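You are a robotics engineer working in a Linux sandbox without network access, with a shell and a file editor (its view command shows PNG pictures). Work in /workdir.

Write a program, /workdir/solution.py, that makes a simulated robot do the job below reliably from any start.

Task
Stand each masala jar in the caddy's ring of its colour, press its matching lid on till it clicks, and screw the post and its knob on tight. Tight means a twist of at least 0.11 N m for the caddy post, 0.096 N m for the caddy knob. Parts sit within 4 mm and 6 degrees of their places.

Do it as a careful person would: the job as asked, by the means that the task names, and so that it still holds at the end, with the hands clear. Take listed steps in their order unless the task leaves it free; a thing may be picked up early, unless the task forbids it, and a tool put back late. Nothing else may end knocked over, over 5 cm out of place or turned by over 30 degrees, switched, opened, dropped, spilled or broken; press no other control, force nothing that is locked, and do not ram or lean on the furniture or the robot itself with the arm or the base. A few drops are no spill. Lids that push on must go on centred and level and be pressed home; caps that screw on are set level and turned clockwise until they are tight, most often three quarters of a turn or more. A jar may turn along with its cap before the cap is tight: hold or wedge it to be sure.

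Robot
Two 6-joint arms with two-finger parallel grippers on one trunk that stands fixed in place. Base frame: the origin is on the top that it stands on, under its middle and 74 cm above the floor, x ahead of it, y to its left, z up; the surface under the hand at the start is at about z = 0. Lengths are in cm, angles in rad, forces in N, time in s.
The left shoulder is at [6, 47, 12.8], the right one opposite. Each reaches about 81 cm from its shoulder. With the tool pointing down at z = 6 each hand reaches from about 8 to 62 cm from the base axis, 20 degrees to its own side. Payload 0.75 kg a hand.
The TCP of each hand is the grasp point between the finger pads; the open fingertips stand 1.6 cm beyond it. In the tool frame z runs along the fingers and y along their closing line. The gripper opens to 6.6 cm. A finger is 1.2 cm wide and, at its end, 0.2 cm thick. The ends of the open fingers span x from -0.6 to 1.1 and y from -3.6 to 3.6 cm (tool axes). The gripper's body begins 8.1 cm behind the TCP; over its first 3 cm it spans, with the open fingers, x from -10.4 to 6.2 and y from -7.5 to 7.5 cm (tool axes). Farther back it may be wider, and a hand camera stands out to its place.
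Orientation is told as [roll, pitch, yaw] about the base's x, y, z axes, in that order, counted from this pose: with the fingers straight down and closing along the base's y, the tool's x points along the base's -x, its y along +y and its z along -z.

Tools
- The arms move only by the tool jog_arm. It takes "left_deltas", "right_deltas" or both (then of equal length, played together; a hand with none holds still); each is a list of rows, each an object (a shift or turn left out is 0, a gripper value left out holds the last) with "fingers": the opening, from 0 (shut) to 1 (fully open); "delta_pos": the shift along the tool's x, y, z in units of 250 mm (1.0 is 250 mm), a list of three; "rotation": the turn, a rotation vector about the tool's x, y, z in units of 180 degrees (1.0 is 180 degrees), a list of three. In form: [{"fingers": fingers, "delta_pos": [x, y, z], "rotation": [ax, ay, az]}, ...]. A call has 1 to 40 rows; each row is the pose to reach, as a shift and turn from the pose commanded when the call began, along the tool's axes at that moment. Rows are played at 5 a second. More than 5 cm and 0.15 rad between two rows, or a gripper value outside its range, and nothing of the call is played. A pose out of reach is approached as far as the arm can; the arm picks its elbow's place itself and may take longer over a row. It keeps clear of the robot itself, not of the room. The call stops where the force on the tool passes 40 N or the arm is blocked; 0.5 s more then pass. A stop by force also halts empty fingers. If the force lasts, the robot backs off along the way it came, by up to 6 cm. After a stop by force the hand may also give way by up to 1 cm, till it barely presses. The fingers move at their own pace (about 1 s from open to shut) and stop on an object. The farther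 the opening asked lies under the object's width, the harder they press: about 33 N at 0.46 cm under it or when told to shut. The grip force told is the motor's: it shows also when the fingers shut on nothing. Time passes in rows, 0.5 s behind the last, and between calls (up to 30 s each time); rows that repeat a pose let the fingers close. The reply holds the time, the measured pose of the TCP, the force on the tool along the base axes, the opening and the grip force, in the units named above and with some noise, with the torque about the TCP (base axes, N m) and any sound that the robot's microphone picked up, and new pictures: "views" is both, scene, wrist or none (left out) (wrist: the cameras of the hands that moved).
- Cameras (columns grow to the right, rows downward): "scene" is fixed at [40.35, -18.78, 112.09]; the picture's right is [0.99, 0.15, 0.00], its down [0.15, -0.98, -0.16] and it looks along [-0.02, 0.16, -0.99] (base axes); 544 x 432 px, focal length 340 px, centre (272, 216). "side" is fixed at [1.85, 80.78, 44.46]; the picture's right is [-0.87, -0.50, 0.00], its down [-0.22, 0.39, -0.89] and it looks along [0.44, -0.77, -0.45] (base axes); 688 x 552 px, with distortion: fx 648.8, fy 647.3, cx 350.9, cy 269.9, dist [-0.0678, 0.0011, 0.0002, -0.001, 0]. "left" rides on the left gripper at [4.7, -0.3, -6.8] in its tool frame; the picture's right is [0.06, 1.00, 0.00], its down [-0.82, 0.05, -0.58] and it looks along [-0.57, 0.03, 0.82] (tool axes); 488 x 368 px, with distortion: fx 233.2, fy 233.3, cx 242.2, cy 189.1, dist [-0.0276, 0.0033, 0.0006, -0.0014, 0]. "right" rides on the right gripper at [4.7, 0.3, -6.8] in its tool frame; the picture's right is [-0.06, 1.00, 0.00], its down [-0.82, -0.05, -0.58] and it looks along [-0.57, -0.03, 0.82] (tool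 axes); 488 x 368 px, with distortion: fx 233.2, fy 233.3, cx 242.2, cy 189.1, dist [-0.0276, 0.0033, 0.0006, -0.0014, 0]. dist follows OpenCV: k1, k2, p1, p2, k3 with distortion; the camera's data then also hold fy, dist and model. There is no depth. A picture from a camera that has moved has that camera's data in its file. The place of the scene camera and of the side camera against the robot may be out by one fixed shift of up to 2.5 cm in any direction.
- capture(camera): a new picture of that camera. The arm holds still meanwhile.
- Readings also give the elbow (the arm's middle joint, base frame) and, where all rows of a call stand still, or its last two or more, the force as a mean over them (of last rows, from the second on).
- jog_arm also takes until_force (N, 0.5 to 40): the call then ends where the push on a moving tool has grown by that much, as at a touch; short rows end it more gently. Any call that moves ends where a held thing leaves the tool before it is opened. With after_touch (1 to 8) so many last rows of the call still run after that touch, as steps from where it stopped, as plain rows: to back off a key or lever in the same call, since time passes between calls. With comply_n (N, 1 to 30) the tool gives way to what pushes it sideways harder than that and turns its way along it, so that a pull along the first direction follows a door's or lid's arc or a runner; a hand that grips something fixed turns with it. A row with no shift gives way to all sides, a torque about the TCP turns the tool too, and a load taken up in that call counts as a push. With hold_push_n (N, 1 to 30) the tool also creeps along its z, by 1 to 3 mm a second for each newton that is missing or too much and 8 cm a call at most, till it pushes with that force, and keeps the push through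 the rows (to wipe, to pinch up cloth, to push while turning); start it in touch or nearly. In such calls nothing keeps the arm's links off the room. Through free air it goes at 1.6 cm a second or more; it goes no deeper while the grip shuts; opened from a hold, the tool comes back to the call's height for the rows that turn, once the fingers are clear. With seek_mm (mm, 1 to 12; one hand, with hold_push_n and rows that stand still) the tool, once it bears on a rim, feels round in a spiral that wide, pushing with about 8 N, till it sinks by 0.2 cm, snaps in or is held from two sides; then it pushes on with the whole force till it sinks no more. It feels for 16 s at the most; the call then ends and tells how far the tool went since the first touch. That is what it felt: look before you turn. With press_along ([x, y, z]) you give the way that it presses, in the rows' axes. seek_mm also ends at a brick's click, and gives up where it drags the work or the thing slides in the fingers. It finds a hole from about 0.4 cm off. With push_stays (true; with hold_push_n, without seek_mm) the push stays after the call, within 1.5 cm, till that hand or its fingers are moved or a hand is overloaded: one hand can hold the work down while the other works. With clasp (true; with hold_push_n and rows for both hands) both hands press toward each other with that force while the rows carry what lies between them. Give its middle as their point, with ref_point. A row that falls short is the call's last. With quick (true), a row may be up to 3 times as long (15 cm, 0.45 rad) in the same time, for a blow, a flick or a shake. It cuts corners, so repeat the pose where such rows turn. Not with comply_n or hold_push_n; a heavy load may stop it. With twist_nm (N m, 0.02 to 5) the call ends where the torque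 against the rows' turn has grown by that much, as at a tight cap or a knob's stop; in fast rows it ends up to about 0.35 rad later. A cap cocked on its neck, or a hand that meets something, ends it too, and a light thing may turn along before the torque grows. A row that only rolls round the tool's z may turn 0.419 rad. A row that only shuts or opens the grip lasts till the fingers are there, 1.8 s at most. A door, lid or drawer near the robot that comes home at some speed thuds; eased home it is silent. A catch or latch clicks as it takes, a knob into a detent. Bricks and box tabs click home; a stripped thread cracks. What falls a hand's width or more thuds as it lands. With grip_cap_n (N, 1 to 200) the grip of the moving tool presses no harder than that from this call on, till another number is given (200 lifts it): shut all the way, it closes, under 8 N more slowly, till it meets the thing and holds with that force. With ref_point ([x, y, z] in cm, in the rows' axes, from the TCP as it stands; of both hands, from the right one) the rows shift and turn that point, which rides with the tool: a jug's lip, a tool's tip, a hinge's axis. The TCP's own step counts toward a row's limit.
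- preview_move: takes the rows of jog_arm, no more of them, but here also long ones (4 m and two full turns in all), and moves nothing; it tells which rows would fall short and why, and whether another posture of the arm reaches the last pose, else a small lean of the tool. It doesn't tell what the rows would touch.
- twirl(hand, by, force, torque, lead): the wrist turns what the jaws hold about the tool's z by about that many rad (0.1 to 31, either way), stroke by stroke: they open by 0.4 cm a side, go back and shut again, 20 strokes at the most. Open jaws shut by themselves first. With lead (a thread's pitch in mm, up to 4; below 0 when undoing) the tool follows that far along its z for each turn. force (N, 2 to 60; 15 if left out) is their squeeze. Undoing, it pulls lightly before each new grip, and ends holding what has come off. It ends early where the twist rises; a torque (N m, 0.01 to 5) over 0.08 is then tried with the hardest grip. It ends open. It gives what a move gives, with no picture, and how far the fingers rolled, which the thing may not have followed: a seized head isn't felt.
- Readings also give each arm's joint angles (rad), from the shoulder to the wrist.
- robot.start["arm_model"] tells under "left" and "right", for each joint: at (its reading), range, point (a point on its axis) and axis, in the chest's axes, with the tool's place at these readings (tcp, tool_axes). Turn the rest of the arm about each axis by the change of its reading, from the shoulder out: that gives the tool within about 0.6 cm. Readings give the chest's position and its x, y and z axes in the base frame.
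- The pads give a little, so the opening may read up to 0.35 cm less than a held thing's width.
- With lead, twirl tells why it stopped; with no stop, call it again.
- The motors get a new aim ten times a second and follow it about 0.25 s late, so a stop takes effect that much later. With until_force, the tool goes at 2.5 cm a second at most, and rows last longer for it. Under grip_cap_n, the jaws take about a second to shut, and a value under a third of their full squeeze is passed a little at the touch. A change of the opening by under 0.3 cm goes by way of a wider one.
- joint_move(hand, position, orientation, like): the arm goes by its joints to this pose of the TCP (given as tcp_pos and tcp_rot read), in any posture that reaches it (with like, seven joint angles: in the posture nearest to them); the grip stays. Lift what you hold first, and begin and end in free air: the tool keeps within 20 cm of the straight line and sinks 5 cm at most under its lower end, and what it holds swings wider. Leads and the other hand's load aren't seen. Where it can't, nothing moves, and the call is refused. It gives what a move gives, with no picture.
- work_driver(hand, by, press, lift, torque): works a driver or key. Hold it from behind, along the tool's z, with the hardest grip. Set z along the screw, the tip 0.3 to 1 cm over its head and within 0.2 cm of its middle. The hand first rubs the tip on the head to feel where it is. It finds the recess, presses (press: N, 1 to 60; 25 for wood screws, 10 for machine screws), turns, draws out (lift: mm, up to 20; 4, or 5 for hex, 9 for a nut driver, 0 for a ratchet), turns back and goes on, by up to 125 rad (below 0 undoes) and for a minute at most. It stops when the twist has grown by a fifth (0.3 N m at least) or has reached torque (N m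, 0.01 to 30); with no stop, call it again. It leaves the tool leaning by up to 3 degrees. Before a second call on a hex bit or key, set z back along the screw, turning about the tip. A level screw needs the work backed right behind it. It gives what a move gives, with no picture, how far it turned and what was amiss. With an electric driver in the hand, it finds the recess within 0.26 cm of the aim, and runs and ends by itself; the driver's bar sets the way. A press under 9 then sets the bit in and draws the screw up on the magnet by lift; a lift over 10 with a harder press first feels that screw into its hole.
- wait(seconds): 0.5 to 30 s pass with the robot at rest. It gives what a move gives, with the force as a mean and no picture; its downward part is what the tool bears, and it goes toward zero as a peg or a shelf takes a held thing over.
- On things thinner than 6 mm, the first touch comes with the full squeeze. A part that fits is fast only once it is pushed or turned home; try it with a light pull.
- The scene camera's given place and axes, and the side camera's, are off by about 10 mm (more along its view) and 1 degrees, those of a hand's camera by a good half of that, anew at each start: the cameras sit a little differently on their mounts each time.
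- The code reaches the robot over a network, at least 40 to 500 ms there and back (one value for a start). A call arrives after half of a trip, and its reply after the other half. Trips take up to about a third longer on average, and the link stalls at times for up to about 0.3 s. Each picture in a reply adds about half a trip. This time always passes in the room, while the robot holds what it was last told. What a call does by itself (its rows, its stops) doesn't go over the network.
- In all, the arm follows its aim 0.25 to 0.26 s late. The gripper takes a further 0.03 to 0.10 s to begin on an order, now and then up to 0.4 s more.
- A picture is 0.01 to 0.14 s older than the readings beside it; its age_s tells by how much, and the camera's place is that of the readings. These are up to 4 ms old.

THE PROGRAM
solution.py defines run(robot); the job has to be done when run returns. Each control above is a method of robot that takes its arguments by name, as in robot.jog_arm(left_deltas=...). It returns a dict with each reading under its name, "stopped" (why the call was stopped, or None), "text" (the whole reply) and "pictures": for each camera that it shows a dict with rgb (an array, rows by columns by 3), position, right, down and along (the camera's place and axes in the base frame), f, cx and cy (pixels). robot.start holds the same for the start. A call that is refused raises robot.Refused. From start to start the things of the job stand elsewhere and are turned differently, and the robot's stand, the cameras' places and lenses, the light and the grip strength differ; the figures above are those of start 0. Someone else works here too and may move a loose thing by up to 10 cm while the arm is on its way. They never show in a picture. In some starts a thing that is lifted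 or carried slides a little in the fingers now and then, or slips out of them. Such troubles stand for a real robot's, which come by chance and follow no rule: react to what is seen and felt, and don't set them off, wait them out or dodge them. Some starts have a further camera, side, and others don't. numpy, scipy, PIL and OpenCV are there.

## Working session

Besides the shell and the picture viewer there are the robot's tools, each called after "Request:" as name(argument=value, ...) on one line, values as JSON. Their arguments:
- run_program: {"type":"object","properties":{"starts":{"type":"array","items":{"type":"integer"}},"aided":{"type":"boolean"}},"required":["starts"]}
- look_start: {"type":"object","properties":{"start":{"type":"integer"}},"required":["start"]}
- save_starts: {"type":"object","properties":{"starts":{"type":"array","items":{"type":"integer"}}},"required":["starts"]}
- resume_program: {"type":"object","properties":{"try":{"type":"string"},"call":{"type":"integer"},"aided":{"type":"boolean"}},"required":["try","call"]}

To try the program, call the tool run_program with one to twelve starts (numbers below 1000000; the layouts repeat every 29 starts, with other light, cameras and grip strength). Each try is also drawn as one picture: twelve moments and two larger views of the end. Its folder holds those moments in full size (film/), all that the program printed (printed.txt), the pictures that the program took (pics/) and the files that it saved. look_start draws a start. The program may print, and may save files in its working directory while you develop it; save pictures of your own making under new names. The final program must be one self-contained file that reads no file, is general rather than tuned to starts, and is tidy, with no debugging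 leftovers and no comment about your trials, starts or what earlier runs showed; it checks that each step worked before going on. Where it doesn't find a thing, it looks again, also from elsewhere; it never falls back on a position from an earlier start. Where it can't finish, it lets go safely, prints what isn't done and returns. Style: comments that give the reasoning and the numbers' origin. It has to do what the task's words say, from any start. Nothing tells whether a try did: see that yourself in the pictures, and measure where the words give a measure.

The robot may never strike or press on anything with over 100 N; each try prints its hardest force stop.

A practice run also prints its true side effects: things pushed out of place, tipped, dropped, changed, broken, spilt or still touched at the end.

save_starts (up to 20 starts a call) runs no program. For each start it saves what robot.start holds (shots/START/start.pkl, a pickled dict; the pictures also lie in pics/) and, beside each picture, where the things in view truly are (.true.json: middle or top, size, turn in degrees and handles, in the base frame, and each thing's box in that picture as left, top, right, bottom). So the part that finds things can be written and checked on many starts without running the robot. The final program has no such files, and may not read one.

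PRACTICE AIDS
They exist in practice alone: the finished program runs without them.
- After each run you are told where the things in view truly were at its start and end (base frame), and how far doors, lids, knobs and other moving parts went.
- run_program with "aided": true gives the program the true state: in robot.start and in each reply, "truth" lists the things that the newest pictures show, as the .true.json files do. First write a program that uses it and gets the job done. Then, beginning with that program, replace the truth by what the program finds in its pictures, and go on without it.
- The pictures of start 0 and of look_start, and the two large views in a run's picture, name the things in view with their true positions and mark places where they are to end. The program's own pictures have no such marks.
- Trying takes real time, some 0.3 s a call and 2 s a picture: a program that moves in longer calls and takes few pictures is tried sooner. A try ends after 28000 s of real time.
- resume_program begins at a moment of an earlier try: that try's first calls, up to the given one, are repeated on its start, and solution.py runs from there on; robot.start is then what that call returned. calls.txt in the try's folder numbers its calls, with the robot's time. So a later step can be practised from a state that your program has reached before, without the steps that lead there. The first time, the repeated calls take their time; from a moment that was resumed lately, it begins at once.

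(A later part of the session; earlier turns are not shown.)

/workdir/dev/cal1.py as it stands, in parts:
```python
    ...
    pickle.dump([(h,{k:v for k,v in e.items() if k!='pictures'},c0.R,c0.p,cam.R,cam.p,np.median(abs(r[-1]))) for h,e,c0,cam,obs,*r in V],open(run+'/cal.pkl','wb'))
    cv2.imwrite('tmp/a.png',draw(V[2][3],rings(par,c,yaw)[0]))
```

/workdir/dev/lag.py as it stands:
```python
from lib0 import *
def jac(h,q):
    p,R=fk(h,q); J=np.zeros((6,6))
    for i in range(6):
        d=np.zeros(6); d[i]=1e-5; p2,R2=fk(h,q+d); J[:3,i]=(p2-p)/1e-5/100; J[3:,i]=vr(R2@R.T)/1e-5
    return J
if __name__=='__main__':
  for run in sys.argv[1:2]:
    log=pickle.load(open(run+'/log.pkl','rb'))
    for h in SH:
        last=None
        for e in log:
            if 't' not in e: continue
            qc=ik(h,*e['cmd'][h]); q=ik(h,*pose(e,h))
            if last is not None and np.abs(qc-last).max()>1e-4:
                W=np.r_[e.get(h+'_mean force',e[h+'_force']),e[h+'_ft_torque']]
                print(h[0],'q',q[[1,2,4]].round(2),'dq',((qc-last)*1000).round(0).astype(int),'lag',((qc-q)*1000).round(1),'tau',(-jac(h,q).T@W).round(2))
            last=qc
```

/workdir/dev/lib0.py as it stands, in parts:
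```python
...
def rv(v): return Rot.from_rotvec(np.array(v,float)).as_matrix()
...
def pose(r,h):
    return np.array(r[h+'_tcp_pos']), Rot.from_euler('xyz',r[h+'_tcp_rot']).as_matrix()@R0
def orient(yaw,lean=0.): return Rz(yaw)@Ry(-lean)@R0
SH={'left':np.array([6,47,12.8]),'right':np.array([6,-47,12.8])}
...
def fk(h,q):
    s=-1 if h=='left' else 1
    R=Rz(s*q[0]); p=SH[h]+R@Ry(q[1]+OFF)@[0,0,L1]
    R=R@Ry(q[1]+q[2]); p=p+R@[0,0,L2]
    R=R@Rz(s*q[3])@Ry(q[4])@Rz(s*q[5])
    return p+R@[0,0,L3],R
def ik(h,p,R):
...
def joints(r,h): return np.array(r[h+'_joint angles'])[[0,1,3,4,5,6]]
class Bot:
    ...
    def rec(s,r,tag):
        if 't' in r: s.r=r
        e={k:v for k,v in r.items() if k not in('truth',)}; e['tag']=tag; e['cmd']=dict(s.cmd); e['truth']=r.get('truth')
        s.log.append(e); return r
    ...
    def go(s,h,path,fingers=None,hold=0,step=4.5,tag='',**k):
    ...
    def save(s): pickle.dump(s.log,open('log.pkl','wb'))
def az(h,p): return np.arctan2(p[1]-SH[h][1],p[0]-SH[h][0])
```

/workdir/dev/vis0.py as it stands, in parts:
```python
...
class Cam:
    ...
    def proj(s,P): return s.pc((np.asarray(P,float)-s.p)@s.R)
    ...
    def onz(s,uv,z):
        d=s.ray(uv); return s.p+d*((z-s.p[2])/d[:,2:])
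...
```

```bash
cd /workdir; cat > dev/lag2.py <<'E'
from lag import *
from scipy.optimize import least_squares
for run in sys.argv[1:]:
    log=[e for e in pickle.load(open(run+'/log.pkl','rb')) if 't' in e]
    for h in SH:
        p0,R0_=pose(log[0],h); E=[log[0]]
        for e in log:
            if np.abs(e['cmd'][h][0]-E[-1]['cmd'][h][0]).max()>1e-4:
                if joints(e,h)[4]>2.19: break
                E.append(e)
        def lags(x):
            D=rv(x[:3]); out=[]
            for e in E:
                pc,Rc=e['cmd'][h]; qc=ik(h,p0+x[3:6]+D@(pc-p0),D@Rc); q=ik(h,*pose(e,h))
                out.append((q if qc is None else qc,q))
            out=np.array(out); return out[:,0],out[:,1]
        def res(x):
            qc,q=lags(x); s=np.tanh(np.diff(qc,axis=0)/.02); return ((qc-q)[1:]-s*x[6:12]).ravel()*1000
        r=least_squares(res,np.zeros(12),loss='soft_l1'); x=r.x
        print(run,h,'rot0',log[0][h+'_tcp_rot'],'fit',x[:3],x[3:6],'fric',x[6:]*1000,'rms',r.fun.reshape(-1,6).std(0))
        qc,q=lags(x)
        if run[-1]=='0':
          for i in range(1,len(E)): print(h[0],'q',q[i][[1,2,4]].round(2),'dq',((qc[i]-qc[i-1])*1000).round(0).astype(int),'lag',((qc[i]-q[i])*1000).round(1))
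E
python3 dev/lag2.py runs/004_start0 runs/004_start1
```

```text
runs/004_start0 left rot0 [0.014, 0.01, -0.005] fit [-0.003 -0.003  0.002] [ 0.027 -0.048  0.068] fric [  1.648  13.307   4.366 -26.412   0.158   2.822] rms [ 5.068  8.265 12.316  3.177  6.551  5.823]
l q [-0.32  1.88  1.59] dq [-905 -598  615    4  -32 -900] lag [ 4.  -9.8 -5.4 -5.2  9.8  0.7]
l q [0.26 1.17 1.71] dq [ 933  612 -721   -3  108    1] lag [ -7.9  20.  -21.5  -2.4  -2.2  -7.2]
l q [0.33 1.33 1.47] dq [   0   71  161    0 -232    0] lag [ -6.8  22.1 -18.6  -0.2   4.7  -6.8]
l q [0.52 1.25 1.38] dq [  0 180 -88   0 -91   0] lag [ -5.2  12.7 -20.9  -0.4  -0.6  -5.2]
l q [0.52 1.07 1.57] dq [  80  -16 -174    0  190  880] lag [  3.2  -4.  -18.1   1.4   1.8   4.2]
l q [0.73 0.68 1.73] dq [  -6  209 -365    0  156  694] lag [-2.6  0.2  6.9  3.4 -7.8  5.9]
l q [0.54 1.04 1.58] dq [ -154  -210   366     1  -157 -2454] lag [ -4.  -28.8  16.1   2.  -13.6  -2.1]
l q [0.72 0.69 1.73] dq [   6  209 -365    0  156 -694] lag [ 2.8  4.  -4.6 -2.1  0.8  3.4]
l q [0.37 1.31 1.47] dq [  74 -371  626    0 -254 1575] lag [  2.7 -20.3   1.5   1.7   3.    4.4]
l q [0.12 1.55 1.23] dq [   0 -251  244   -1 -243    0] lag [ -0.6 -14.4   4.1   1.4  -4.6   0.8]
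l q [-0.13  2.04  0.74] dq [   1 -236  480   -2 -494    2] lag [ 0.2  0.1 -7.2  1.  -0.7  1. ]
l q [0.46 1.1  1.34] dq [  -1  603 -954    2  601   -2] lag [  5.7  10.3 -13.9  -2.3   0.8   7.9]
l q [0.24 1.74 0.69] dq [   0 -247  647   -1 -651    1] lag [ -1.  -13.3  -5.7   5.    0.2  -5. ]
l q [0.45 1.32 0.88] dq [   0  241 -443    1  202   -1] lag [ -3.3  14.  -29.1   6.9  10.3  -9.3]
l q [0.57 0.82 1.75] dq [   0  109 -466    1  857   -1] lag [-1.5  3.2 -4.3 -2.4 -2.7 -2. ]
l q [0.57 0.74 2.15] dq [  0 -23 -66   1 389   0] lag [  1.  -16.6  15.2  -0.1 -13.4   0.9]
l q [0.38 1.29 1.48] dq [   0 -197  558   -1 -662    0] lag [  0.7 -30.   21.   -0.4 -12.8   0.6]
l q [0.3  1.16 1.7 ] dq [   0  -71 -161    0  232    0] lag [  7.  -18.7  -6.4  -0.2  -0.7   6.9]
l q [-0.32  1.87  1.6 ] dq [-933 -612  721    3 -108   -1] lag [ 11.7  -6.2   2.3 -11.1  -1.9  15.1]
runs/004_start0 right rot0 [-0.012, 0.012, 0.005] fit [-0.003  0.002 -0.002] [ 0.045  0.076 -0.056] fric [-14.661   9.868   3.671  54.262  -2.057 -17.044] rms [ 5.251  6.238 11.223  4.171  7.39   6.233]
r q [-0.32  1.88  1.58] dq [-909 -665  802   -5 -155 -904] lag [ 23.1  -7.8 -13.2 -13.8  18.3  17.8]
r q [0.61 0.62 1.91] dq [ 1002   927 -1227     3   302    -5] lag [-0.3 -4.1 15.3 -1.6 -4.4 -0.1]
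r q [0.61 0.89 1.63] dq [   0   20  237    0 -258    0] lag [  0.2   6.7 -12.7   0.5  12.7   2. ]
r q [0.83 0.69 1.62] dq [   0  214 -187    0  -27    0] lag [-0.8  6.5  0.1  0.5 -1.9  1. ]
r q [0.64 0.87 1.65] dq [   0 -214  187    0   27    0] lag [  0.7 -18.4   9.5   0.5  -2.4   0.4]
r q [0.34 1.24 1.33] dq [   0 -293  365    0 -322    0] lag [  3.1 -12.8   4.2  -0.6  -1.7   4.9]
r q [0.08 1.8  0.77] dq [   1 -260  559   -1 -549    1] lag [  4.4 -13.6   4.5  -4.8   1.8  10.8]
r q [0.88 0.33 1.68] dq [   -1   826 -1476     1   900    -1] lag [ 0.2 12.5 -5.6  2.5 -2.1  0.3]
r q [0.44 1.42 0.8 ] dq [   0 -470 1098   -1 -879    1] lag [ -3.7 -11.4  -0.9   1.9  -3.9  -2.9]
r q [0.73 0.81 1.1 ] dq [   0  316 -611    0  295   -1] lag [-4.8  9.1  1.4  2.2 -7.8 -3.4]
r q [0.65 0.86 1.65] dq [   0 -119   65    1  555    0] lag [ -4.3 -25.   21.6   2.5  -2.8  -6.4]
r q [0.6  0.66 1.89] dq [   0  -20 -237    0  258    0] lag [ -2.8  -1.  -20.6   2.6  13.3  -5.3]
r q [-0.32  1.86  1.6 ] dq [-1002  -927  1227    -3  -302     5] lag [ 14.7  -6.2   8.  -18.8  -1.5  11. ]
runs/004_start1 left rot0 [0.014, 0.009, -0.005] fit [-0.002 -0.003 -0.   ] [ 0.049 -0.009  0.096] fric [ -0.428   9.609   6.717 -63.763   3.319  -1.574] rms [2.502 6.468 8.493 4.13  5.374 3.428]
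runs/004_start1 right rot0 [-0.011, 0.011, 0.005] fit [-0.005 -0.004 -0.002] [ 0.037  0.099 -0.124] fric [-0.222 10.274  5.622  9.401  1.242  2.307] rms [5.509 3.99  4.648 5.11  3.923 6.258]
```

```bash
cd /workdir; cat > dev/lag2.py <<'E'
from lag import *
from scipy.optimize import least_squares
OFFS={('0','left'):[0.1,1.03,-0.47,-1.78,1.4,0.99],('0','right'):[0.73,0.28,0.27,-3.93,-1.05,-5.03],('1','left'):[0.41,0.47,-0.43,-1.32,-0.12,1.84],('1','right'):[0.34,-1.64,1.25,1.99,-3.09,3.82]}
for run in sys.argv[1:]:
  log=[e for e in pickle.load(open(run+'/log.pkl','rb')) if 't' in e]
  for h in SH:
    p0,R0_=pose(log[0],h); E=[log[0]]; off=np.radians(OFFS[run[-1],h])
    for e in log:
        if np.abs(e['cmd'][h][0]-E[-1]['cmd'][h][0]).max()>1e-4:
            if joints(e,h)[4]>2.19: break
            E.append(e)
    for H in range(5):
        def lags(x):
            pc,Rc=p0+x[3:6],rv(x[:3])@R0_; out=[]
            for i,e in enumerate(E):
                if i:
                    pa,Ra=E[i-1]['cmd'][h]; pb,Rb=e['cmd'][h]; d=Ra.T@(pb-pa); W=Ra.T@Rb; pm,Rm=pose(E[i-1],h)
                    if H==0: pc,Rc=pc+Rc@d,Rc@W
                    if H==1: pc,Rc=pc+Rm@d,Rc@W
                    if H==2: pc,Rc=pc+Rm@d,Rm@W@Rm.T@Rc
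                    if H==3: pc,Rc=pm+Rm@d,Rm@W
                    if H==4: pc,Rc=pc+Rm@d,Rm@W
                qc=ik(h,pc,Rc); q=ik(h,*pose(e,h))
                out.append((q if qc is None else qc,q))
            out=np.array(out); return out[:,0],out[:,1]
        def res(x):
            qc,q=lags(x); s=np.tanh(np.diff(qc,axis=0)/.02); return np.r_[((qc-q)[1:]-s*x[6:12]).ravel()*1000,x[6:]*100]
        r=least_squares(res,np.zeros(12),loss='soft_l1'); x=r.x
        print(run,h,H,'fit',x[:3],x[3:6],'fric',(x[6:]*1000).round(1),'rms',r.fun[:-6].reshape(-1,6).std(0).round(1))
E
python3 dev/lag2.py runs/004_start0 runs/004_start1
```

```text
runs/004_start0 left 0 fit [-0.003 -0.003  0.002] [ 0.028 -0.049  0.078] fric [  1.6  13.3   4.5 -21.8   0.2   2.8] rms [ 5.   8.3 12.3  3.1  6.5  5.8]
runs/004_start0 left 1 fit [-0.002 -0.003  0.002] [-0.211  0.067 -0.163] fric [  1.6  12.4   3.8 -33.3  -1.    3.4] rms [ 5.8  7.9 13.   3.3  7.9  6.5]
runs/004_start0 left 2 fit [-0.003  0.023  0.   ] [-0.289 -0.011 -0.068] fric [-2.7 14.9  5.5  8.1  0.1  2.2] rms [ 7.6 10.8 18.8  7.  18.   9.2]
runs/004_start0 left 3 fit [ 0.059  0.078 -0.001] [ 0.001 -0.001  0.002] fric [-0.1  7.1  3.2  9.9 -2.5  1.3] rms [ 7.7 17.6 19.2  6.8 10.1  8.8]
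runs/004_start0 left 4 fit [-0.226 -0.149 -0.021] [-0.331  0.159 -0.368] fric [ 1.7 12.6  7.   9.1  5.3  5.2] rms [ 8.  11.1 19.1  6.5 17.1  8.1]
runs/004_start0 right 0 fit [-0.003  0.003 -0.002] [ 0.043  0.076 -0.063] fric [-14.7   9.9   3.6  51.1  -2.1 -17.1] rms [ 5.3  6.2 11.2  4.2  7.4  6.3]
runs/004_start0 right 1 fit [ 0.006 -0.004 -0.005] [-0.001 -0.    -0.   ] fric [-5.6  4.3 -9.1 -0.8 -5.6 -2.4] rms [ 5.   9.  18.9  3.1  9.1  5.8]
runs/004_start0 right 2 fit [ 0.001  0.02  -0.002] [-0.26  -0.092 -0.618] fric [-13.4  10.3   2.9  14.4  -4.5  -7.7] rms [ 4.6  7.5 11.9  5.6  5.8  6.9]
runs/004_start0 right 3 fit [ 0.731 -0.981  0.476] [-0.969 -1.313  0.618] fric [-16.1  11.6   1.9  -3.3   2.   -5.1] rms [ 3.8 20.9 32.7  8.6 15.8  8.1]
runs/004_start0 right 4 fit [ 0.104 -0.055  0.047] [-0.144  0.052 -0.531] fric [-19.7   6.1   0.1  13.   -5.3  -1. ] rms [ 5.1 13.4 23.3  6.5 16.3  9. ]
runs/004_start1 left 0 fit [-0.003 -0.004  0.   ] [ 0.05  -0.009  0.124] fric [-0.4  9.3  6.8 -8.6  3.4 -1.4] rms [2.4 6.5 8.3 4.4 5.3 3.4]
runs/004_start1 left 1 fit [-0.002 -0.003 -0.   ] [ 0.11   0.072 -0.679] fric [ -0.7   8.8   5.9 -10.    3.5  -2.6] rms [2.3 5.8 7.4 4.5 5.2 3.2]
runs/004_start1 left 2 fit [-0.01   0.015  0.003] [ 0.15   0.101 -0.818] fric [ 1.5  8.9  3.  -0.5  1.7  0.5] rms [3.2 7.  6.8 4.1 4.6 3.4]
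runs/004_start1 left 3 fit [-0.513 -0.128  0.004] [-0.002  0.003 -0.006] fric [ 2.6  6.2  5.2 17.8  5.7  3. ] rms [ 4.4 14.5 15.9  4.9  7.5  5.3]
runs/004_start1 left 4 fit [0.06  0.761 0.152] [ 0.067  0.171 -0.681] fric [-0.8  4.5  4.  17.8  4.  -0.8] rms [ 3.1 10.5 16.4  5.  17.1  5.3]
runs/004_start1 right 0 fit [-0.005 -0.004 -0.002] [ 0.038  0.099 -0.121] fric [-0.2 10.3  5.6  7.6  1.2  2.3] rms [5.5 4.  4.6 5.  3.9 6.2]
runs/004_start1 right 1 fit [-0.005 -0.004 -0.001] [-0.124 -0.027 -0.244] fric [ 0.  10.7  6.2  4.5 -0.   2.8] rms [5.3 5.5 7.5 5.  6.  5.9]
runs/004_start1 right 2 fit [-0.013  0.039 -0.001] [-0.164 -0.055 -0.221] fric [-3.9 13.5  3.4 17.4  0.2 -0.4] rms [ 6.8  9.2 14.4  8.1 20.1  8.1]
runs/004_start1 right 3 fit [ 0.111  0.094 -0.002] [-0.  0.  0.] fric [-2.2  6.2  7.6  6.7  4.3  4.9] rms [ 7.9 13.9  9.3  6.4  5.1  8.2]
runs/004_start1 right 4 fit [-0.134  0.201  0.016] [-0.175 -0.091 -0.388] fric [ 0.  10.7  7.3  8.5  8.4  6.1] rms [ 7.  11.4 16.9  6.4 16.8  6.8]
```

```bash
cd /workdir; cat > dev/lag2.py <<'E'
from lag import *
from scipy.optimize import least_squares
for run in sys.argv[1:]:
    log=[e for e in pickle.load(open(run+'/log.pkl','rb')) if 't' in e]
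    for h in SH:
        p0,R0_=pose(log[0],h); E=[log[0]]
        for e in log:
            if np.abs(e['cmd'][h][0]-E[-1]['cmd'][h][0]).max()>1e-4:
                if joints(e,h)[4]>2.19: break
                E.append(e)
        def lags(x):
            D=rv(x[:3]); out=[]
            for e in E:
                pc,Rc=e['cmd'][h]; qc=ik(h,x[3:6]+pc,D@Rc); q=ik(h,*pose(e,h))
                out.append((q if qc is None else qc,q))
            out=np.array(out); return out[:,0],out[:,1]
        def res(x):
            qc,q=lags(x); s=np.tanh(np.diff(qc,axis=0)/.02); return np.r_[((qc-q)[1:]-s*x[6:12]).ravel()*1000,x[6:]*100]
        r=least_squares(res,np.zeros(12),loss='soft_l1'); x=r.x
        print(run,h,'rot0',log[0][h+'_tcp_rot'],'fit',x[:3],x[3:6],'fric',x[6:]*1000,'rms',r.fun[:-6].reshape(-1,6).std(0))
        qc,q=lags(x)
        if run[-1]=='0' and h=='left':
          for i in range(1,len(E)): print(h[0],'q',q[i][[1,2,4]].round(2),'dq',((qc[i]-qc[i-1])*1000).round(0).astype(int),'lag',((qc[i]-q[i])*1000).round(1))
E
python3 dev/lag2.py runs/004_start0 runs/004_start1
```

```text
runs/004_start0 left rot0 [0.014, 0.01, -0.005] fit [-0.002 -0.002  0.001] [ 0.026 -0.071  0.029] fric [  1.887  12.973   3.738 -36.949  -0.144   2.871] rms [ 5.409  8.406 12.295  3.281  6.62   5.983]
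l q [-0.32  1.88  1.59] dq [-904 -597  612    3  -31 -899] lag [ 6.1 -7.5 -9.5 -6.5 11.7  1.7]
l q [0.26 1.17 1.71] dq [ 931  611 -718   -2  106   -1] lag [ -7.3  21.8 -22.8  -2.9  -1.5  -7.8]
l q [0.33 1.33 1.47] dq [   0   70  162    0 -232    0] lag [ -6.1  23.  -18.3  -0.8   4.8  -7.1]
l q [0.52 1.25 1.38] dq [  0 179 -87   0 -92   0] lag [ -4.4  13.1 -19.3  -0.9  -1.3  -5.4]
l q [0.52 1.07 1.57] dq [  80  -16 -174    0  190  880] lag [  4.   -3.3 -17.2   1.    1.5   3.9]
l q [0.73 0.68 1.73] dq [  -6  209 -364    0  155  694] lag [-1.8  0.5  9.   3.  -8.9  5.6]
l q [0.54 1.04 1.58] dq [ -154  -209   364     0  -156 -2454] lag [ -3.2 -27.8  16.5   1.4 -13.9  -2.4]
l q [0.72 0.69 1.73] dq [   6  208 -364    0  155 -694] lag [ 3.6  4.8 -3.3 -2.7 -0.1  3.1]
l q [0.37 1.31 1.47] dq [  74 -371  625    0 -253 1574] lag [  3.3 -19.4   1.8   1.2   3.1   4.1]
l q [0.12 1.55 1.23] dq [   0 -250  243    0 -243    0] lag [ -0.1 -13.1   3.7   1.   -4.1   0.2]
l q [-0.13  2.04  0.74] dq [   0 -237  480   -1 -494    1] lag [ 0.5  0.8 -7.4  0.8  0.1  0.2]
l q [0.46 1.1  1.34] dq [  -1  604 -954    1  600   -2] lag [  6.5  11.4 -13.3  -2.7   0.3   7.6]
l q [0.24 1.74 0.69] dq [   0 -247  648   -1 -650    1] lag [ -0.3 -12.6  -4.8   4.6  -0.1  -5.2]
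l q [0.45 1.32 0.88] dq [   0  241 -443    1  201   -1] lag [ -2.5  14.9 -27.8   6.4   9.3  -9.5]
l q [0.57 0.82 1.75] dq [   0  110 -468    1  858   -1] lag [-0.8  4.4 -4.2 -2.9 -2.8 -2.4]
l q [0.57 0.74 2.15] dq [  0 -23 -68   0 390   0] lag [  1.6 -14.4  13.1  -0.8 -12.3   0.3]
l q [0.38 1.29 1.48] dq [   0 -198  561    0 -663    0] lag [  1.3 -29.1  21.3  -0.9 -12.7   0.3]
l q [0.3  1.16 1.7 ] dq [   0  -70 -162    0  232    0] lag [  7.6 -16.9  -7.7  -0.8   0.    6.4]
l q [-0.32  1.87  1.6 ] dq [-931 -611  718    2 -106    1] lag [ 13.8  -3.8  -1.7 -12.4   0.1  16.1]
runs/004_start0 right rot0 [-0.012, 0.012, 0.005] fit [-0.005  0.004 -0.001] [ 0.005  0.031 -0.161] fric [-14.761  10.116   4.261  46.252  -1.732 -16.603] rms [ 5.185  6.623 11.368  4.74   6.413  6.001]
runs/004_start1 left rot0 [0.014, 0.009, -0.005] fit [ 0.005  0.    -0.001] [ 0.003  0.032 -0.18 ] fric [ 0.282 11.32   5.171  2.69   3.678  0.243] rms [3.392 6.613 9.096 6.888 5.191 4.275]
runs/004_start1 right rot0 [-0.011, 0.011, 0.005] fit [-0.006 -0.003 -0.   ] [ 0.039  0.068 -0.204] fric [-0.906 10.353  5.98   9.346  2.143  2.668] rms [5.    4.441 4.277 5.376 3.569 5.928]
```

```bash
cd /workdir; python3 - <<'E'
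import sys; sys.path.insert(0,'dev')
from vis0 import *
st=pickle.load(open('shots/0/start.pkl','rb')); c=Cam(st['pictures']['scene'])
print(c.onz([[284,106.5],[300,84.5],[290,323],[236.5,324],[275,200.5]],1))
E
cat > solution.py <<'E'
import sys; sys.path.insert(0,'/workdir/dev')
from lib0 import *
def run(robot):
    b=Bot(robot); b.rec(robot.start,'start')
    c=np.array([t['centre'] for t in robot.start['truth'] if 'caddy' in t['name']][0]); c[2]=0
    z=np.array([0,0,1.])
    def park(h):
        s=1 if h=='left' else -1
        p=np.array([32,47*s,22.]); b.go(h,[(p,orient(az(h,p)))],tag='park')
    def look(h,p,R,tag,f=None):
        q=ik(h,p,R)
        if q is None or q[4]>2.15 or q[2]>3.05 or abs(q[5])>3: print('unreach',p,q); return
        b.go(h,[(p,R)],hold=2,views='wrist',tag=tag,fingers=f)
    if abs(c[0]-38.1)<.1:
        park('right')
        for h in ('left','right'):
            a=az(h,c); u=np.array([np.cos(a),np.sin(a),0]); v=np.array([-u[1],u[0],0])
            for du,dv,dz,yaw,lean in [(-8,0,16,0,0),(-7,-4,16,1.0,0),(-7,4,16,-1,0),(-14,0,16,0,.5),(-30,0,20,0,.5)]:
                look(h,c+du*u+dv*v+dz*z,orient(a+yaw,lean),'cal')
            if h=='left':
                T=[('lid',np.array([17,21,0.]),3),('post',np.array([38,38.3,.4]),12),('jar',np.array([46.9,33.1,.4]),6.4)]
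            else:
                T=[('lid',np.array([36.1,-25.6,.4]),3),('knob',np.array([49.5,-36,.4]),3),('jar',np.array([63.5,-38.9,0.]),6.4)]
            for name,t,H in T:
                a=az(h,t); u=np.array([np.cos(a),np.sin(a),0])
                b.go(h,[(np.r_[b.cmd[h][0][:2],20],b.cmd[h][1]),(t-3*u+19*z,orient(a,.2))])
                look(h,t+(H+5)*z,orient(a,0),name)
                look(h,t-3*u+(H+4)*z,orient(a,0.0),name)
                look(h,t-2*u+(H+4)*z,orient(a,0.5),name)
                if name=='lid' and h=='left':
                    look(h,t+(H+4)*z,orient(a,0.5),name)
                    look(h,t+(H+1.5)*z,orient(a,0.4),name)
                    look(h,t-1*u+(H+2.5)*z,orient(a,0.7),name)
                if name=='post':
                    look(h,t-6*u+(H+3)*z,orient(a,0.3),name)
                if name=='knob':
                    look(h,t-1*u+(H+3)*z,orient(a,0.6),name)
            b.go(h,[(np.r_[b.cmd[h][0][:2],20],b.cmd[h][1])]); park(h)
        b.rec(robot.capture(camera='side'),'side')
    else:
        park('right'); h='left'; a=az(h,c); u=np.array([np.cos(a),np.sin(a),0]); v=np.array([-u[1],u[0],0]); R=orient(a,.2)
        p=c+10*z
        b.go(h,[(p+8*z,R)],hold=1,tag='t')
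        for i in range(4):
            b.go(h,[(p,R)],tag='down'); b.rec(robot.wait(seconds=1),'wait'); b.go(h,[(p+8*z,R)],tag='up'); b.rec(robot.wait(seconds=1),'wait')
        b.go(h,[(p,R)],tag='down')
        q=ik(h,p,R)
        for j in range(5):
            for d in [4,4,4,4,-4,-4,-4,-4,-4,-4,4,4]:
                q[j]+=d*.001*(2 if j in(1,2) else 1); b.go(h,[fk(h,q)],tag='j%d'%j)
    b.save()
E
```

```text
[[ 36.298  38.007   1.   ]
 [ 40.716  47.077   1.   ]
 [ 48.5   -33.919   1.   ]
 [ 31.878 -36.705   1.   ]
 [ 38.079   4.354   1.   ]]
```

```bash
cd /workdir; sed -i 's/np.array(\[38,38.3,.4\])/np.array([36.1,37.3,.4])/; s/np.array(\[49.5,-36,.4\])/np.array([48.5,-33.6,.4])/' solution.py
```

```text
(no output)
```

Request:
run_program(starts=[0,1], aided=true)

```text
start 0: the program ran to its end; ended at 93 s after 44 calls; force stops 0; side effects: none; picture: runs/005_start0/film.png
truly, at the start (base frame, cm): spice caddy middle [38.1, 3.8, 1.5], turned -89.0 degrees; masala jar middle [37.1, -17.5, 3.6], turned -90.0 degrees; masala jar middle [46.9, 33.1, 3.6], turned -50.0 degrees; masala jar middle [17.2, 32.2, 3.2], turned -63.0 degrees; masala jar middle [63.5, -38.9, 3.2], turned 54.0 degrees; masala jar middle [65.6, 31.8, 3.2], turned -177.0 degrees; masala jar middle [48.5, -49.0, 3.2], turned 138.0 degrees; masala jar middle [28.9, 37.7, 3.6], turned -28.0 degrees; masala jar middle [44.9, -25.5, 3.6], turned 73.0 degrees; masala jar lid middle [17.0, 21.0, 1.5], turned 1.0 degrees; masala jar lid middle [32.1, -36.3, 1.9], turned 77.0 degrees; masala jar lid middle [19.7, -45.5, 1.5], turned 85.0 degrees; masala jar lid middle [49.0, 45.1, 1.9], turned 18.0 degrees; masala jar lid middle [17.6, -27.6, 1.5], turned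 -98.0 degrees; masala jar lid middle [40.4, 45.7, 1.9], turned 92.0 degrees; masala jar lid middle [36.1, -25.6, 1.9], turned -10.0 degrees
truly, at the end (base frame, cm): spice caddy middle [38.1, 3.8, 1.5], turned -89.0 degrees; masala jar middle [37.1, -17.5, 3.6], turned -90.0 degrees; masala jar middle [46.9, 33.1, 3.6], turned -50.0 degrees; masala jar middle [17.2, 32.2, 3.2], turned -63.0 degrees; masala jar middle [63.5, -38.9, 3.2], turned 54.0 degrees; masala jar middle [65.6, 31.8, 3.2], turned -177.0 degrees; masala jar middle [48.5, -49.0, 3.2], turned 138.0 degrees; masala jar middle [28.9, 37.7, 3.6], turned -28.0 degrees; masala jar middle [44.9, -25.0, 3.6], turned 76.0 degrees; masala jar lid middle [17.0, 21.0, 1.5], turned 1.0 degrees; masala jar lid middle [32.1, -36.3, 1.9], turned 77.0 degrees; masala jar lid middle [19.7, -45.5, 1.5], turned 85.0 degrees; masala jar lid middle [49.0, 45.1, 1.9], turned 18.0 degrees; masala jar lid middle [17.6, -27.6, 1.5], turned -98.0 degrees; masala jar lid middle [40.4, 45.7, 1.9], turned 92.0 degrees; masala jar lid middle [36.1, -25.6, 1.9], turned -10.0 degrees
.9, -0.6, -2.6] w 6.62 None
left park 5 rows 1.7s sim 1.4s real err [0.23 0.02 0.08] [-1.089 -0.116  0.113] F [4.4, -0.6, 1.1] w 6.62 None
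right cal 12 rows 3.3s sim 3.7s real err [-0.027 -0.017  0.3  ] [ 0.207  0.005 -0.301] F [-4.8, -7.0, -2.4] w 6.6 None
right cal 10 rows 3.0s sim 3.0s real err [ 0.018 -0.086  0.17 ] [-0.007 -0.256 -0.129] F [-5.0, -6.9, -1.7] w 6.6 None
right cal 17 rows 4.3s sim 3.8s real err [-0.099  0.041  0.13 ] [-0.113 -0.23   0.042] F [-0.2, 0.5, 1.3] w 6.6 None
right cal 10 rows 3.0s sim 3.5s real err [ 0.019  0.125 -0.43 ] [-0.544  0.106 -0.238] F [3.4, 4.7, 0.2] w 6.6 None
right cal 6 rows 2.0s sim 3.1s real err [ 1.075  1.311 -0.73 ] [-0.856 -0.177 -0.112] F [0.0, -1.2, -2.6] w 6.6 stopped in row 6 (right hand): the arm was blocked (upper arm on something outside); the commanded pose is now the measured one
right  5 rows 1.9s sim 1.5s real err [ 0.705  1.408 -0.26 ] [0.287 0.274 0.077] F [-2.6, -1.7, -2.0] w 6.6 None
right lid 5 rows 1.8s sim 2.1s real err [ 0.73  1.49 -0.33] [-0.193  0.074 -0.232] F [-3.2, -2.9, 0.6] w 6.6 None
right lid 3 rows 1.5s sim 2.0s real err [ 1.145  1.708 -0.64 ] [-0.392  0.354 -0.174] F [3.9, 2.7, -1.6] w 6.6 None
right lid 6 rows 2.2s sim 2.4s real err [ 1.15   1.449 -0.7  ] [-0.247  0.527 -0.464] F [3.7, 2.5, -1.2] w 6.6 None
right  7 rows 2.3s sim 1.7s real err [ 0.481  1.182 -0.64 ] [ 0.324  0.281 -0.289] F [-3.8, -0.1, -2.3] w 6.6 None
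right knob 5 rows 1.8s sim 2.6s real err [ 0.95  1.37 -0.55] [ 0.205  0.304 -0.312] F [-4.9, -1.1, -0.2] w 6.6 None
right knob 3 rows 1.5s sim 2.0s real err [ 1.221  1.502 -1.17 ] [-0.196  1.2   -0.198] F [7.0, 1.7, -1.0] w 6.6 None
right knob 6 rows 2.1s sim 2.7s real err [ 1.167  1.421 -1.03 ] [-0.11   0.866 -0.402] F [6.0, 1.6, -0.7] w 6.6 None
right knob 3 rows 1.6s sim 3.2s real err [ 1.204  1.471 -0.1  ] [ 0.39   0.18  -0.536] F [-0.5, -1.1, 2.0] w 6.6 None
right  8 rows 2.6s sim 2.5s real err [ 1.051  1.478 -0.62 ] [ 0.454  0.41  -0.24 ] F [-8.5, -1.1, -3.5] w 6.6 None
unreach [ 63.5 -38.9  11.4] None
right jar 4 rows 1.6s sim 1.8s real err [ 0.951  1.528 -0.58 ] [ 0.074  0.3   -0.227] F [-4.8, -0.4, -0.3] w 6.6 None
right jar 6 rows 2.1s sim 2.4s real err [ 0.9    1.549 -1.81 ] [ 0.127  1.694 -0.326] F [7.6, 1.6, -0.5] w 6.6 None
right  3 rows 1.5s sim 1.2s real err [ 1.15   1.469 -2.18 ] [ 0.094  1.978 -0.613] F [0.4, 0.1, -2.8] w 6.6 None
right park 7 rows 2.3s sim 1.7s real err [ 1.01  1.42 -0.04] [ 0.401 -0.116 -0.515] F [3.8, -0.1, 0.0] w 6.6 None

start 1: the program ran to its end; ended at 86 s after 79 calls; force stops 0; side effects: none; picture: runs/005_start1/film.png
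truly, at the start (base frame, cm): spice caddy middle [33.2, -2.3, 1.5], turned -90.0 degrees; masala jar middle [30.8, -23.8, 3.6], turned -78.0 degrees; masala jar middle [42.9, 19.6, 3.6], turned -104.0 degrees; masala jar middle [38.1, 49.3, 3.2], turned 30.0 degrees; masala jar middle [53.4, -31.1, 3.2], turned 50.0 degrees; masala jar middle [41.5, 32.1, 3.6], turned 176.0 degrees; masala jar middle [33.5, -37.1, 3.6], turned 85.0 degrees; masala jar middle [24.4, 22.1, 3.6], turned -51.0 degrees; masala jar middle [41.9, -22.5, 3.6], turned -170.0 degrees; masala jar lid middle [13.1, 32.4, 1.5], turned -167.0 degrees; masala jar lid middle [22.3, -32.0, 1.9], turned -90.0 degrees; masala jar lid middle [8.1, -32.9, 1.5], turned 124.0 degrees; masala jar lid middle [31.5, 36.0, 1.9], turned 24.0 degrees; masala jar lid middle [42.4, -31.5, 1.9], turned 62.0 degrees; masala jar lid middle [22.3, 47.5, 1.5], turned 7.0 degrees; masala jar lid middle [22.3, -22.5, 1.9], turned -90.0 degrees
truly, at the end (base frame, cm): spice caddy middle [33.2, -2.3, 1.5], turned -90.0 degrees; masala jar middle [30.8, -23.8, 3.6], turned -78.0 degrees; masala jar middle [42.9, 19.6, 3.6], turned -104.0 degrees; masala jar middle [38.1, 49.3, 3.2], turned 30.0 degrees; masala jar middle [53.4, -31.1, 3.2], turned 50.0 degrees; masala jar middle [41.5, 32.1, 3.6], turned 176.0 degrees; masala jar middle [33.5, -37.1, 3.6], turned 85.0 degrees; masala jar middle [24.4, 22.1, 3.6], turned -51.0 degrees; masala jar middle [41.9, -22.5, 3.6], turned -170.0 degrees; masala jar lid middle [13.1, 32.4, 1.5], turned -167.0 degrees; masala jar lid middle [22.3, -32.0, 1.9], turned -90.0 degrees; masala jar lid middle [8.1, -32.9, 1.5], turned 124.0 degrees; masala jar lid middle [31.5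, 36.0, 1.9], turned 24.0 degrees; masala jar lid middle [42.4, -31.5, 1.9], turned 62.0 degrees; masala jar lid middle [22.3, 47.5, 1.5], turned 7.0 degrees; masala jar lid middle [22.3, -22.5, 1.9], turned -90.0 degrees
real err [ 0.088 -0.08  -0.091] [ 0.107 -0.078  0.006] F [1.4, -2.4, 1.3] w 6.59 None
left j3 1 rows 0.9s sim 0.7s real err [ 0.155 -0.044 -0.102] [ 0.217 -0.277 -0.024] F [-1.1, 0.1, 0.4] w 6.59 None
left j3 1 rows 1.0s sim 0.7s real err [ 0.088 -0.09  -0.101] [ 0.107 -0.078  0.006] F [0.0, 1.0, -0.6] w 6.59 None
left j3 1 rows 0.9s sim 0.7s real err [ 0.012 -0.127 -0.101] [-0.03   0.17  -0.091] F [2.3, -1.9, 1.3] w 6.59 None
left j3 1 rows 0.9s sim 1.2s real err [-0.024 -0.053 -0.01 ] [ 0.275  0.213 -0.05 ] F [-3.9, 6.2, -1.6] w 6.59 None
left j3 1 rows 1.0s sim 0.7s real err [ 0.04 -0.11 -0.11] [ 0.05   0.028 -0.078] F [2.7, -4.0, 0.7] w 6.59 None
left j3 1 rows 0.9s sim 0.7s real err [-0.056 -0.097 -0.25 ] [ 0.041  0.282 -0.049] F [1.8, -3.8, 0.5] w 6.59 None
left j3 1 rows 1.0s sim 0.7s real err [ 0.048 -0.033 -0.231] [ 0.202 -0.012 -0.135] F [0.6, -1.2, 0.3] w 6.59 None
left j3 1 rows 0.9s sim 0.7s real err [ 0.104  0.013 -0.22 ] [ 0.311 -0.211 -0.165] F [-1.4, 1.6, -0.5] w 6.59 None
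left j3 1 rows 0.9s sim 0.7s real err [ 0.03 -0.02 -0.22] [ 0.205 -0.016 -0.17 ] F [-0.6, 1.9, -1.0] w 6.59 None
left j4 1 rows 1.0s sim 1.2s real err [ 0.068 -0.089 -0.194] [ 0.004 -0.126 -0.171] F [0.7, -2.2, -0.3] w 6.59 None
left j4 1 rows 0.9s sim 0.8s real err [ 0.106 -0.017 -0.199] [ 0.213 -0.268 -0.185] F [-1.3, 2.5, -0.9] w 6.59 None
left j4 1 rows 1.0s sim 0.7s real err [ 0.024  0.004 -0.184] [ 0.383  0.017 -0.161] F [-2.7, 5.6, -1.3] w 6.59 None
left j4 1 rows 0.9s sim 0.7s real err [ 0.062 -0.065 -0.169] [ 0.128  0.006 -0.183] F [0.4, -1.4, 0.4] w 6.59 None
left j4 1 rows 1.0s sim 0.7s real err [ 0.024  0.004 -0.184] [ 0.328  0.116 -0.183] F [-2.3, 4.9, -1.4] w 6.59 None
left j4 1 rows 0.9s sim 0.7s real err [ 0.016  0.033 -0.069] [ 0.479  0.199 -0.182] F [-3.6, 5.9, -1.6] w 6.59 None
left j4 1 rows 1.0s sim 1.3s real err [ 0.088 -0.089 -0.074] [ 0.054 -0.099 -0.171] F [2.7, -4.1, 1.4] w 6.59 None
left j4 1 rows 1.0s sim 0.7s real err [ 0.05 -0.01 -0.09] [ 0.255  0.012 -0.171] F [-0.4, 0.7, -0.1] w 6.59 None
left j4 1 rows 0.9s sim 0.7s real err [ 0.022 -0.031 -0.046] [ 0.406  0.095 -0.17 ] F [-4.4, 5.3, -1.3] w 6.59 None
left j4 1 rows 0.9s sim 0.7s real err [-0.006 -0.063 -0.152] [ 0.251  0.138 -0.193] F [2.3, -4.2, 1.4] w 6.59 None
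left j4 1 rows 0.9s sim 0.7s real err [ 0.022 -0.121 -0.156] [-0.004  0.126 -0.216] F [2.4, -4.4, 0.3] w 6.59 None
left j4 1 rows 1.0s sim 0.8s real err [ 0.09 -0.05 -0.17] [ 0.158 -0.169 -0.205] F [-0.5, 1.3, -0.1] w 6.59 None
```

```bash
cd /workdir; python3 - <<'E'
import sys; sys.path.insert(0,'dev')
from vis0 import *
log=pickle.load(open('runs/005_start1/log.pkl','rb')); h='left'
out={}
for e in log[2:]:
    qc=ik(h,*e['cmd'][h]); q=ik(h,*pose(e,h))
    if e['tag'][0]=='j': out.setdefault(e['tag'],[]).append((qc-q)*1000)
    else: print(e['tag'],((qc-q)*1000).round(1),np.array(e['left_tcp_pos'])-e['cmd'][h][0],e['left_force'])
for k,v in out.items(): print(k); print(np.array(v).T.round(0).astype(int))
log=pickle.load(open('runs/005_start0/log.pkl','rb'))
ims=[]
for i,e in enumerate(log):
    if e['stopped']: print(e['text'])
    if e['tag'] in('lid','post','jar','knob'):
        (h,d),=e['pictures'].items(); im=d['rgb'][...,::-1].copy(); cv2.putText(im,str(i),(5,360),0,1,(0,255,255),2); ims.append(im[:,60:428])
while len(ims)%6: ims.append(0*ims[0])
cv2.imwrite('tmp/a.png',cv2.resize(np.vstack([np.hstack(ims[i:i+6]) for i in range(0,len(ims),6)]),None,fx=.72,fy=.72,interpolation=cv2.INTER_AREA))
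E
```

```text
t [ 0.2  4.4  1.   5.5 -8.5 -7.6] [0.02 0.21 0.25] [-3.8, 7.4, -2.9]
down [ 0.5  3.3  4.5  5.7 -4.9 -8.8] [0.13 0.05 0.32] [0.4, -2.3, 1.0]
wait [ 0.5  1.4  5.1  5.3 -5.5 -6.7] [0.12 0.05 0.23] [1.2, -2.4, 1.2]
up [  0.3   4.2 -28.9   5.   14.7  -5.6] [ 0.01  0.22 -0.68] [-1.9, 3.3, -2.7]
wait [ -0.3   2.4 -21.4   5.1   9.   -6.2] [-0.01  0.19 -0.55] [-2.3, 3.7, -2.8]
down [ 0.4  2.5  7.8  4.3 -4.4 -6.5] [ 0.14 -0.04  0.39] [1.3, -2.1, 1.3]
wait [ 0.2  1.3  5.2  4.3 -2.6 -6.7] [ 0.12 -0.02  0.24] [-0.7, 1.2, 0.3]
up [ -0.5   5.2 -13.7   4.3  11.4  -6.3] [ 0.04  0.04 -0.12] [-3.5, 6.4, -3.2]
wait [-0.3  1.6 -1.5  4.2  2.9 -6.1] [0.07 0.01 0.05] [-4.7, 7.9, -3.0]
down [  0.2  -1.7  21.9   4.3 -14.3  -6.6] [ 0.19 -0.15  0.59] [-0.1, -0.4, 2.0]
wait [-0.1 -1.6 14.   5.4 -8.4 -7.3] [ 0.16 -0.09  0.35] [1.1, -1.0, 1.5]
up [-1.2 -2.8 12.8  5.4 -6.  -7. ] [ 0.08 -0.06  0.25] [-4.3, 7.3, -3.6]
wait [ -1.3  -6.4  22.1   5.4 -13.8  -7. ] [ 0.08 -0.07  0.33] [-4.0, 8.1, -2.6]
down [-0.1 -8.3  9.   3.9 -8.7 -4.8] [ 0.07  0.02 -0.2 ] [3.3, -4.4, 1.3]
wait [-0.1 -8.7  7.2  2.9 -6.6 -4.6] [ 0.05  0.01 -0.27] [2.7, -4.6, 1.6]
up [ -1.1  -4.7 -12.8   4.5   4.6  -3. ] [-0.02  0.09 -0.68] [-1.7, 2.4, -1.9]
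wait [-1.2 -3.8 -9.   4.5 -0.1 -3.1] [-0.04  0.12 -0.52] [-1.9, 2.8, -2.9]
down [-0.1 -5.5 11.   3.5 -9.4 -2.8] [ 0.08 -0.02  0.02] [2.2, -3.8, 0.4]
j0
[[ 4  2  2  2 -2 -5 -4 -3 -3 -5 -2  2]
 [-6 -6 -5 -5 -7 -7 -7 -6 -6 -5 -5 -5]
 [ 6  6  4  4  7  7  7  6  6  5  5  5]
 [ 3  3  4  5  5  3  4  3  3  3  5  5]
 [-4 -4 -3 -3 -6 -6 -7 -6 -6 -6 -6 -6]
 [ 1 -1 -5 -5 -5  2 -1  2  2  1 -7 -5]]
j1
[[  1   1   2   1   1   1   1   1   0   0   0   0]
 [  3  10  15  11   1  -7 -14 -23 -26 -23 -14  -6]
 [ -2  -2  -4  -6  -5   0  -1   1   4   5   3   3]
 [  4   4   3   4   4   4   5   3   2   2   2   2]
 [  4   0   5  -2  -1   1  -4  -6  -8  -4  -1  -2]
 [ -6  -1  -1  -2  -2  -4  -5   1   1   1   1   1]]
j2
[[ 0  0  0  0  0  0  0  0  0  0  0  0]
 [-6 -6 -6 -7 -6 -4 -6 -7 -6 -6 -5 -6]
 [ 0  6  1 10  3  0  6  5  5  4 10 19]
 [ 2  2  2  4  4  4  3  3  3  4  4  4]
 [ 4 -4  3 -9 -5 -6 -9 -8 -6 -8 -4 -7]
 [ 1  1  1  0  0  0  1  2  0  0  0  0]]
j3
[[  0   0   0   0   0   0   0   0   0   0   0   0]
 [ -6  -6  -6  -6  -7  -6  -6  -6  -6  -6  -5  -5]
 [  8   7   8   8   8   8  12   8   3   3   2   2]
 [  4   8   2   6   2  -3  -1   0  -4   1   5   1]
 [ -3  -3  -3  -2  -3  -3 -11  -2   0   0   0   0]
 [  0   0   0   0  -1   2   0   1   1   2   2   3]]
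j4
[[  0   0   0   0   0   0   0   0   0   0   0   0]
 [ -5  -5  -6  -6  -6  -7  -6  -5  -8  -7  -7  -5]
 [  2   2   6   6   6  11   7   7  13   8   7   4]
 [  1   6   3   0   0   0   1   1   2  -1  -3   3]
 [  4   2  -5  -1  -5 -13  -2  -5 -12  -6  -1   0]
 [  3   2   2   3   3   4   3   3   2   3   5   3]]
t: 66.1
left_tcp_pos: [31.96, 47.09, 22.06]
left_tcp_rot: [-0.019, 0.004, 0.002]
left_force: [0.8, -0.5, 0.5]
left_mean force: [2.27, 0.16, 1.01]
left_ft_torque: [-0.03, 0.09, 0.01]
left_width: 6.62
left_grip_force: 0.0
left_joint angles: [-0.017, -0.325, 0.0, 1.932, 0.019, 1.538, -0.017]
left_elbow: [2.17, 46.98, 43.18]
right_tcp_pos: [23.15, -20.25, 19.27]
right_tcp_rot: [-0.012, -0.489, 1.011]
right_force: [0.0, -1.2, -2.6]
right_mean force: [0.74, 1.16, 2.16]
right_ft_torque: [0.07, -0.12, 0.04]
right_width: 6.6
right_grip_force: 0.0
right_joint angles: [1.007, -0.429, 0.0, 2.189, -0.012, 0.894, 0.003]
right_elbow: [2.37, -52.79, 42.58]
right joints allow a turn about the tool's z of: [2.967, -2.967]
the right upper arm leant on something, up to 75 N
chest position: [-0.0, -0.0, 12.8]
chest axes: [[1.0, 0.0, 0.0], [0.0, 1.0, 0.0], [0.0, 0.0, 1.0]]
hardest press of base, trunk or arm so far: 74 N
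stops so far: 1
stopped in row 6 (right hand): the arm was blocked (upper arm on something outside); the commanded pose is now the measured one
```

View /workdir/tmp/a.png

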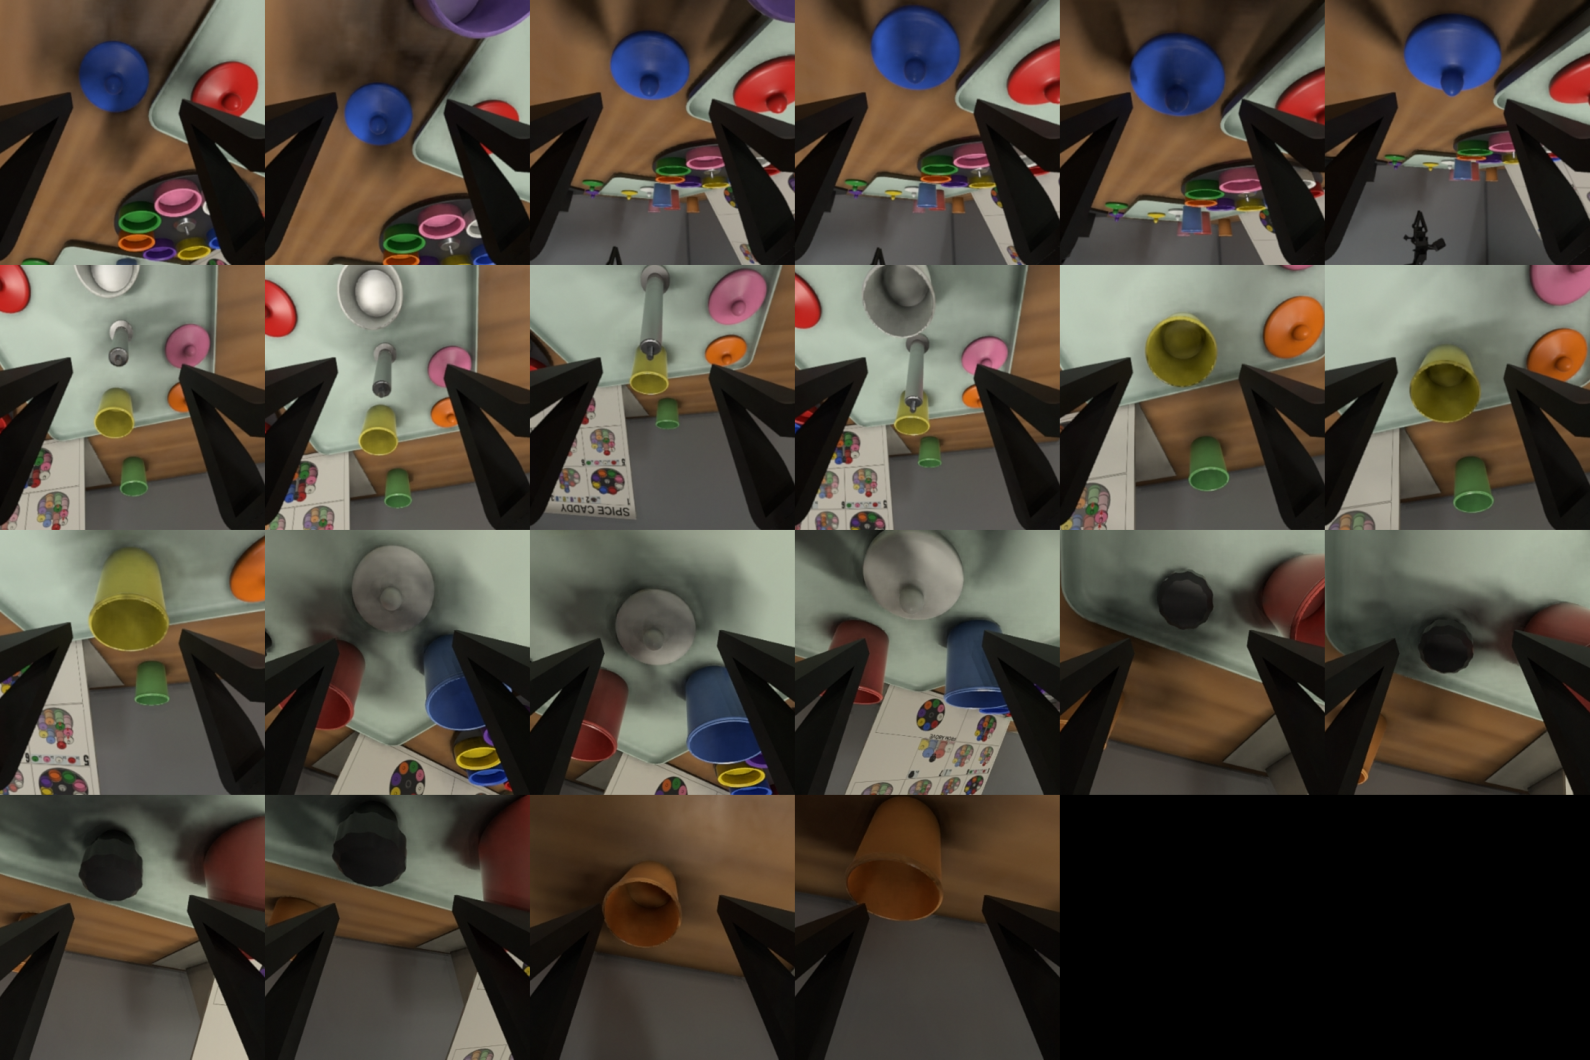

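```bash
cd /workdir; cat > dev/rect.py <<'E'
from vis0 import *
def rect(cam,z,x0,x1,y0,y1,S):
    X,Y=np.meshgrid(np.arange(x1,x0,-1/S),np.arange(y1,y0,-1/S),indexing='ij')
    uv=cam.proj(np.stack([X,Y,0*X+z],-1)).astype(np.float32)
    return cv2.remap(cam.rgb,uv[...,0],uv[...,1],cv2.INTER_LINEAR)[...,::-1].copy()
if __name__=='__main__':
    ims=[]
    for s in range(29):
        st=pickle.load(open(f'shots/{s}/start.pkl','rb')); c=Cam(st['pictures']['scene']); S=2.2
        im=rect(c,0,-15,95,-95,85,S)
        for y in (-60,-70,-80,60,70): cv2.line(im,(int((85-y)*S),0),(int((85-y)*S),999),(0,255,255),1)
        for x in (50,70,80): cv2.line(im,(0,int((95-x)*S)),(999,int((95-x)*S)),(0,255,255),1)
        cv2.putText(im,str(s),(5,25),0,.8,(0,0,255),2); ims.append(im)
    ims+=[0*im]*3
    for k in (0,16): cv2.imwrite(f'tmp/m{k//16}.png',np.vstack([np.hstack(ims[i:i+4]) for i in range(k,k+16,4)]))
E
python3 dev/rect.py
```

```text
(no output)
```

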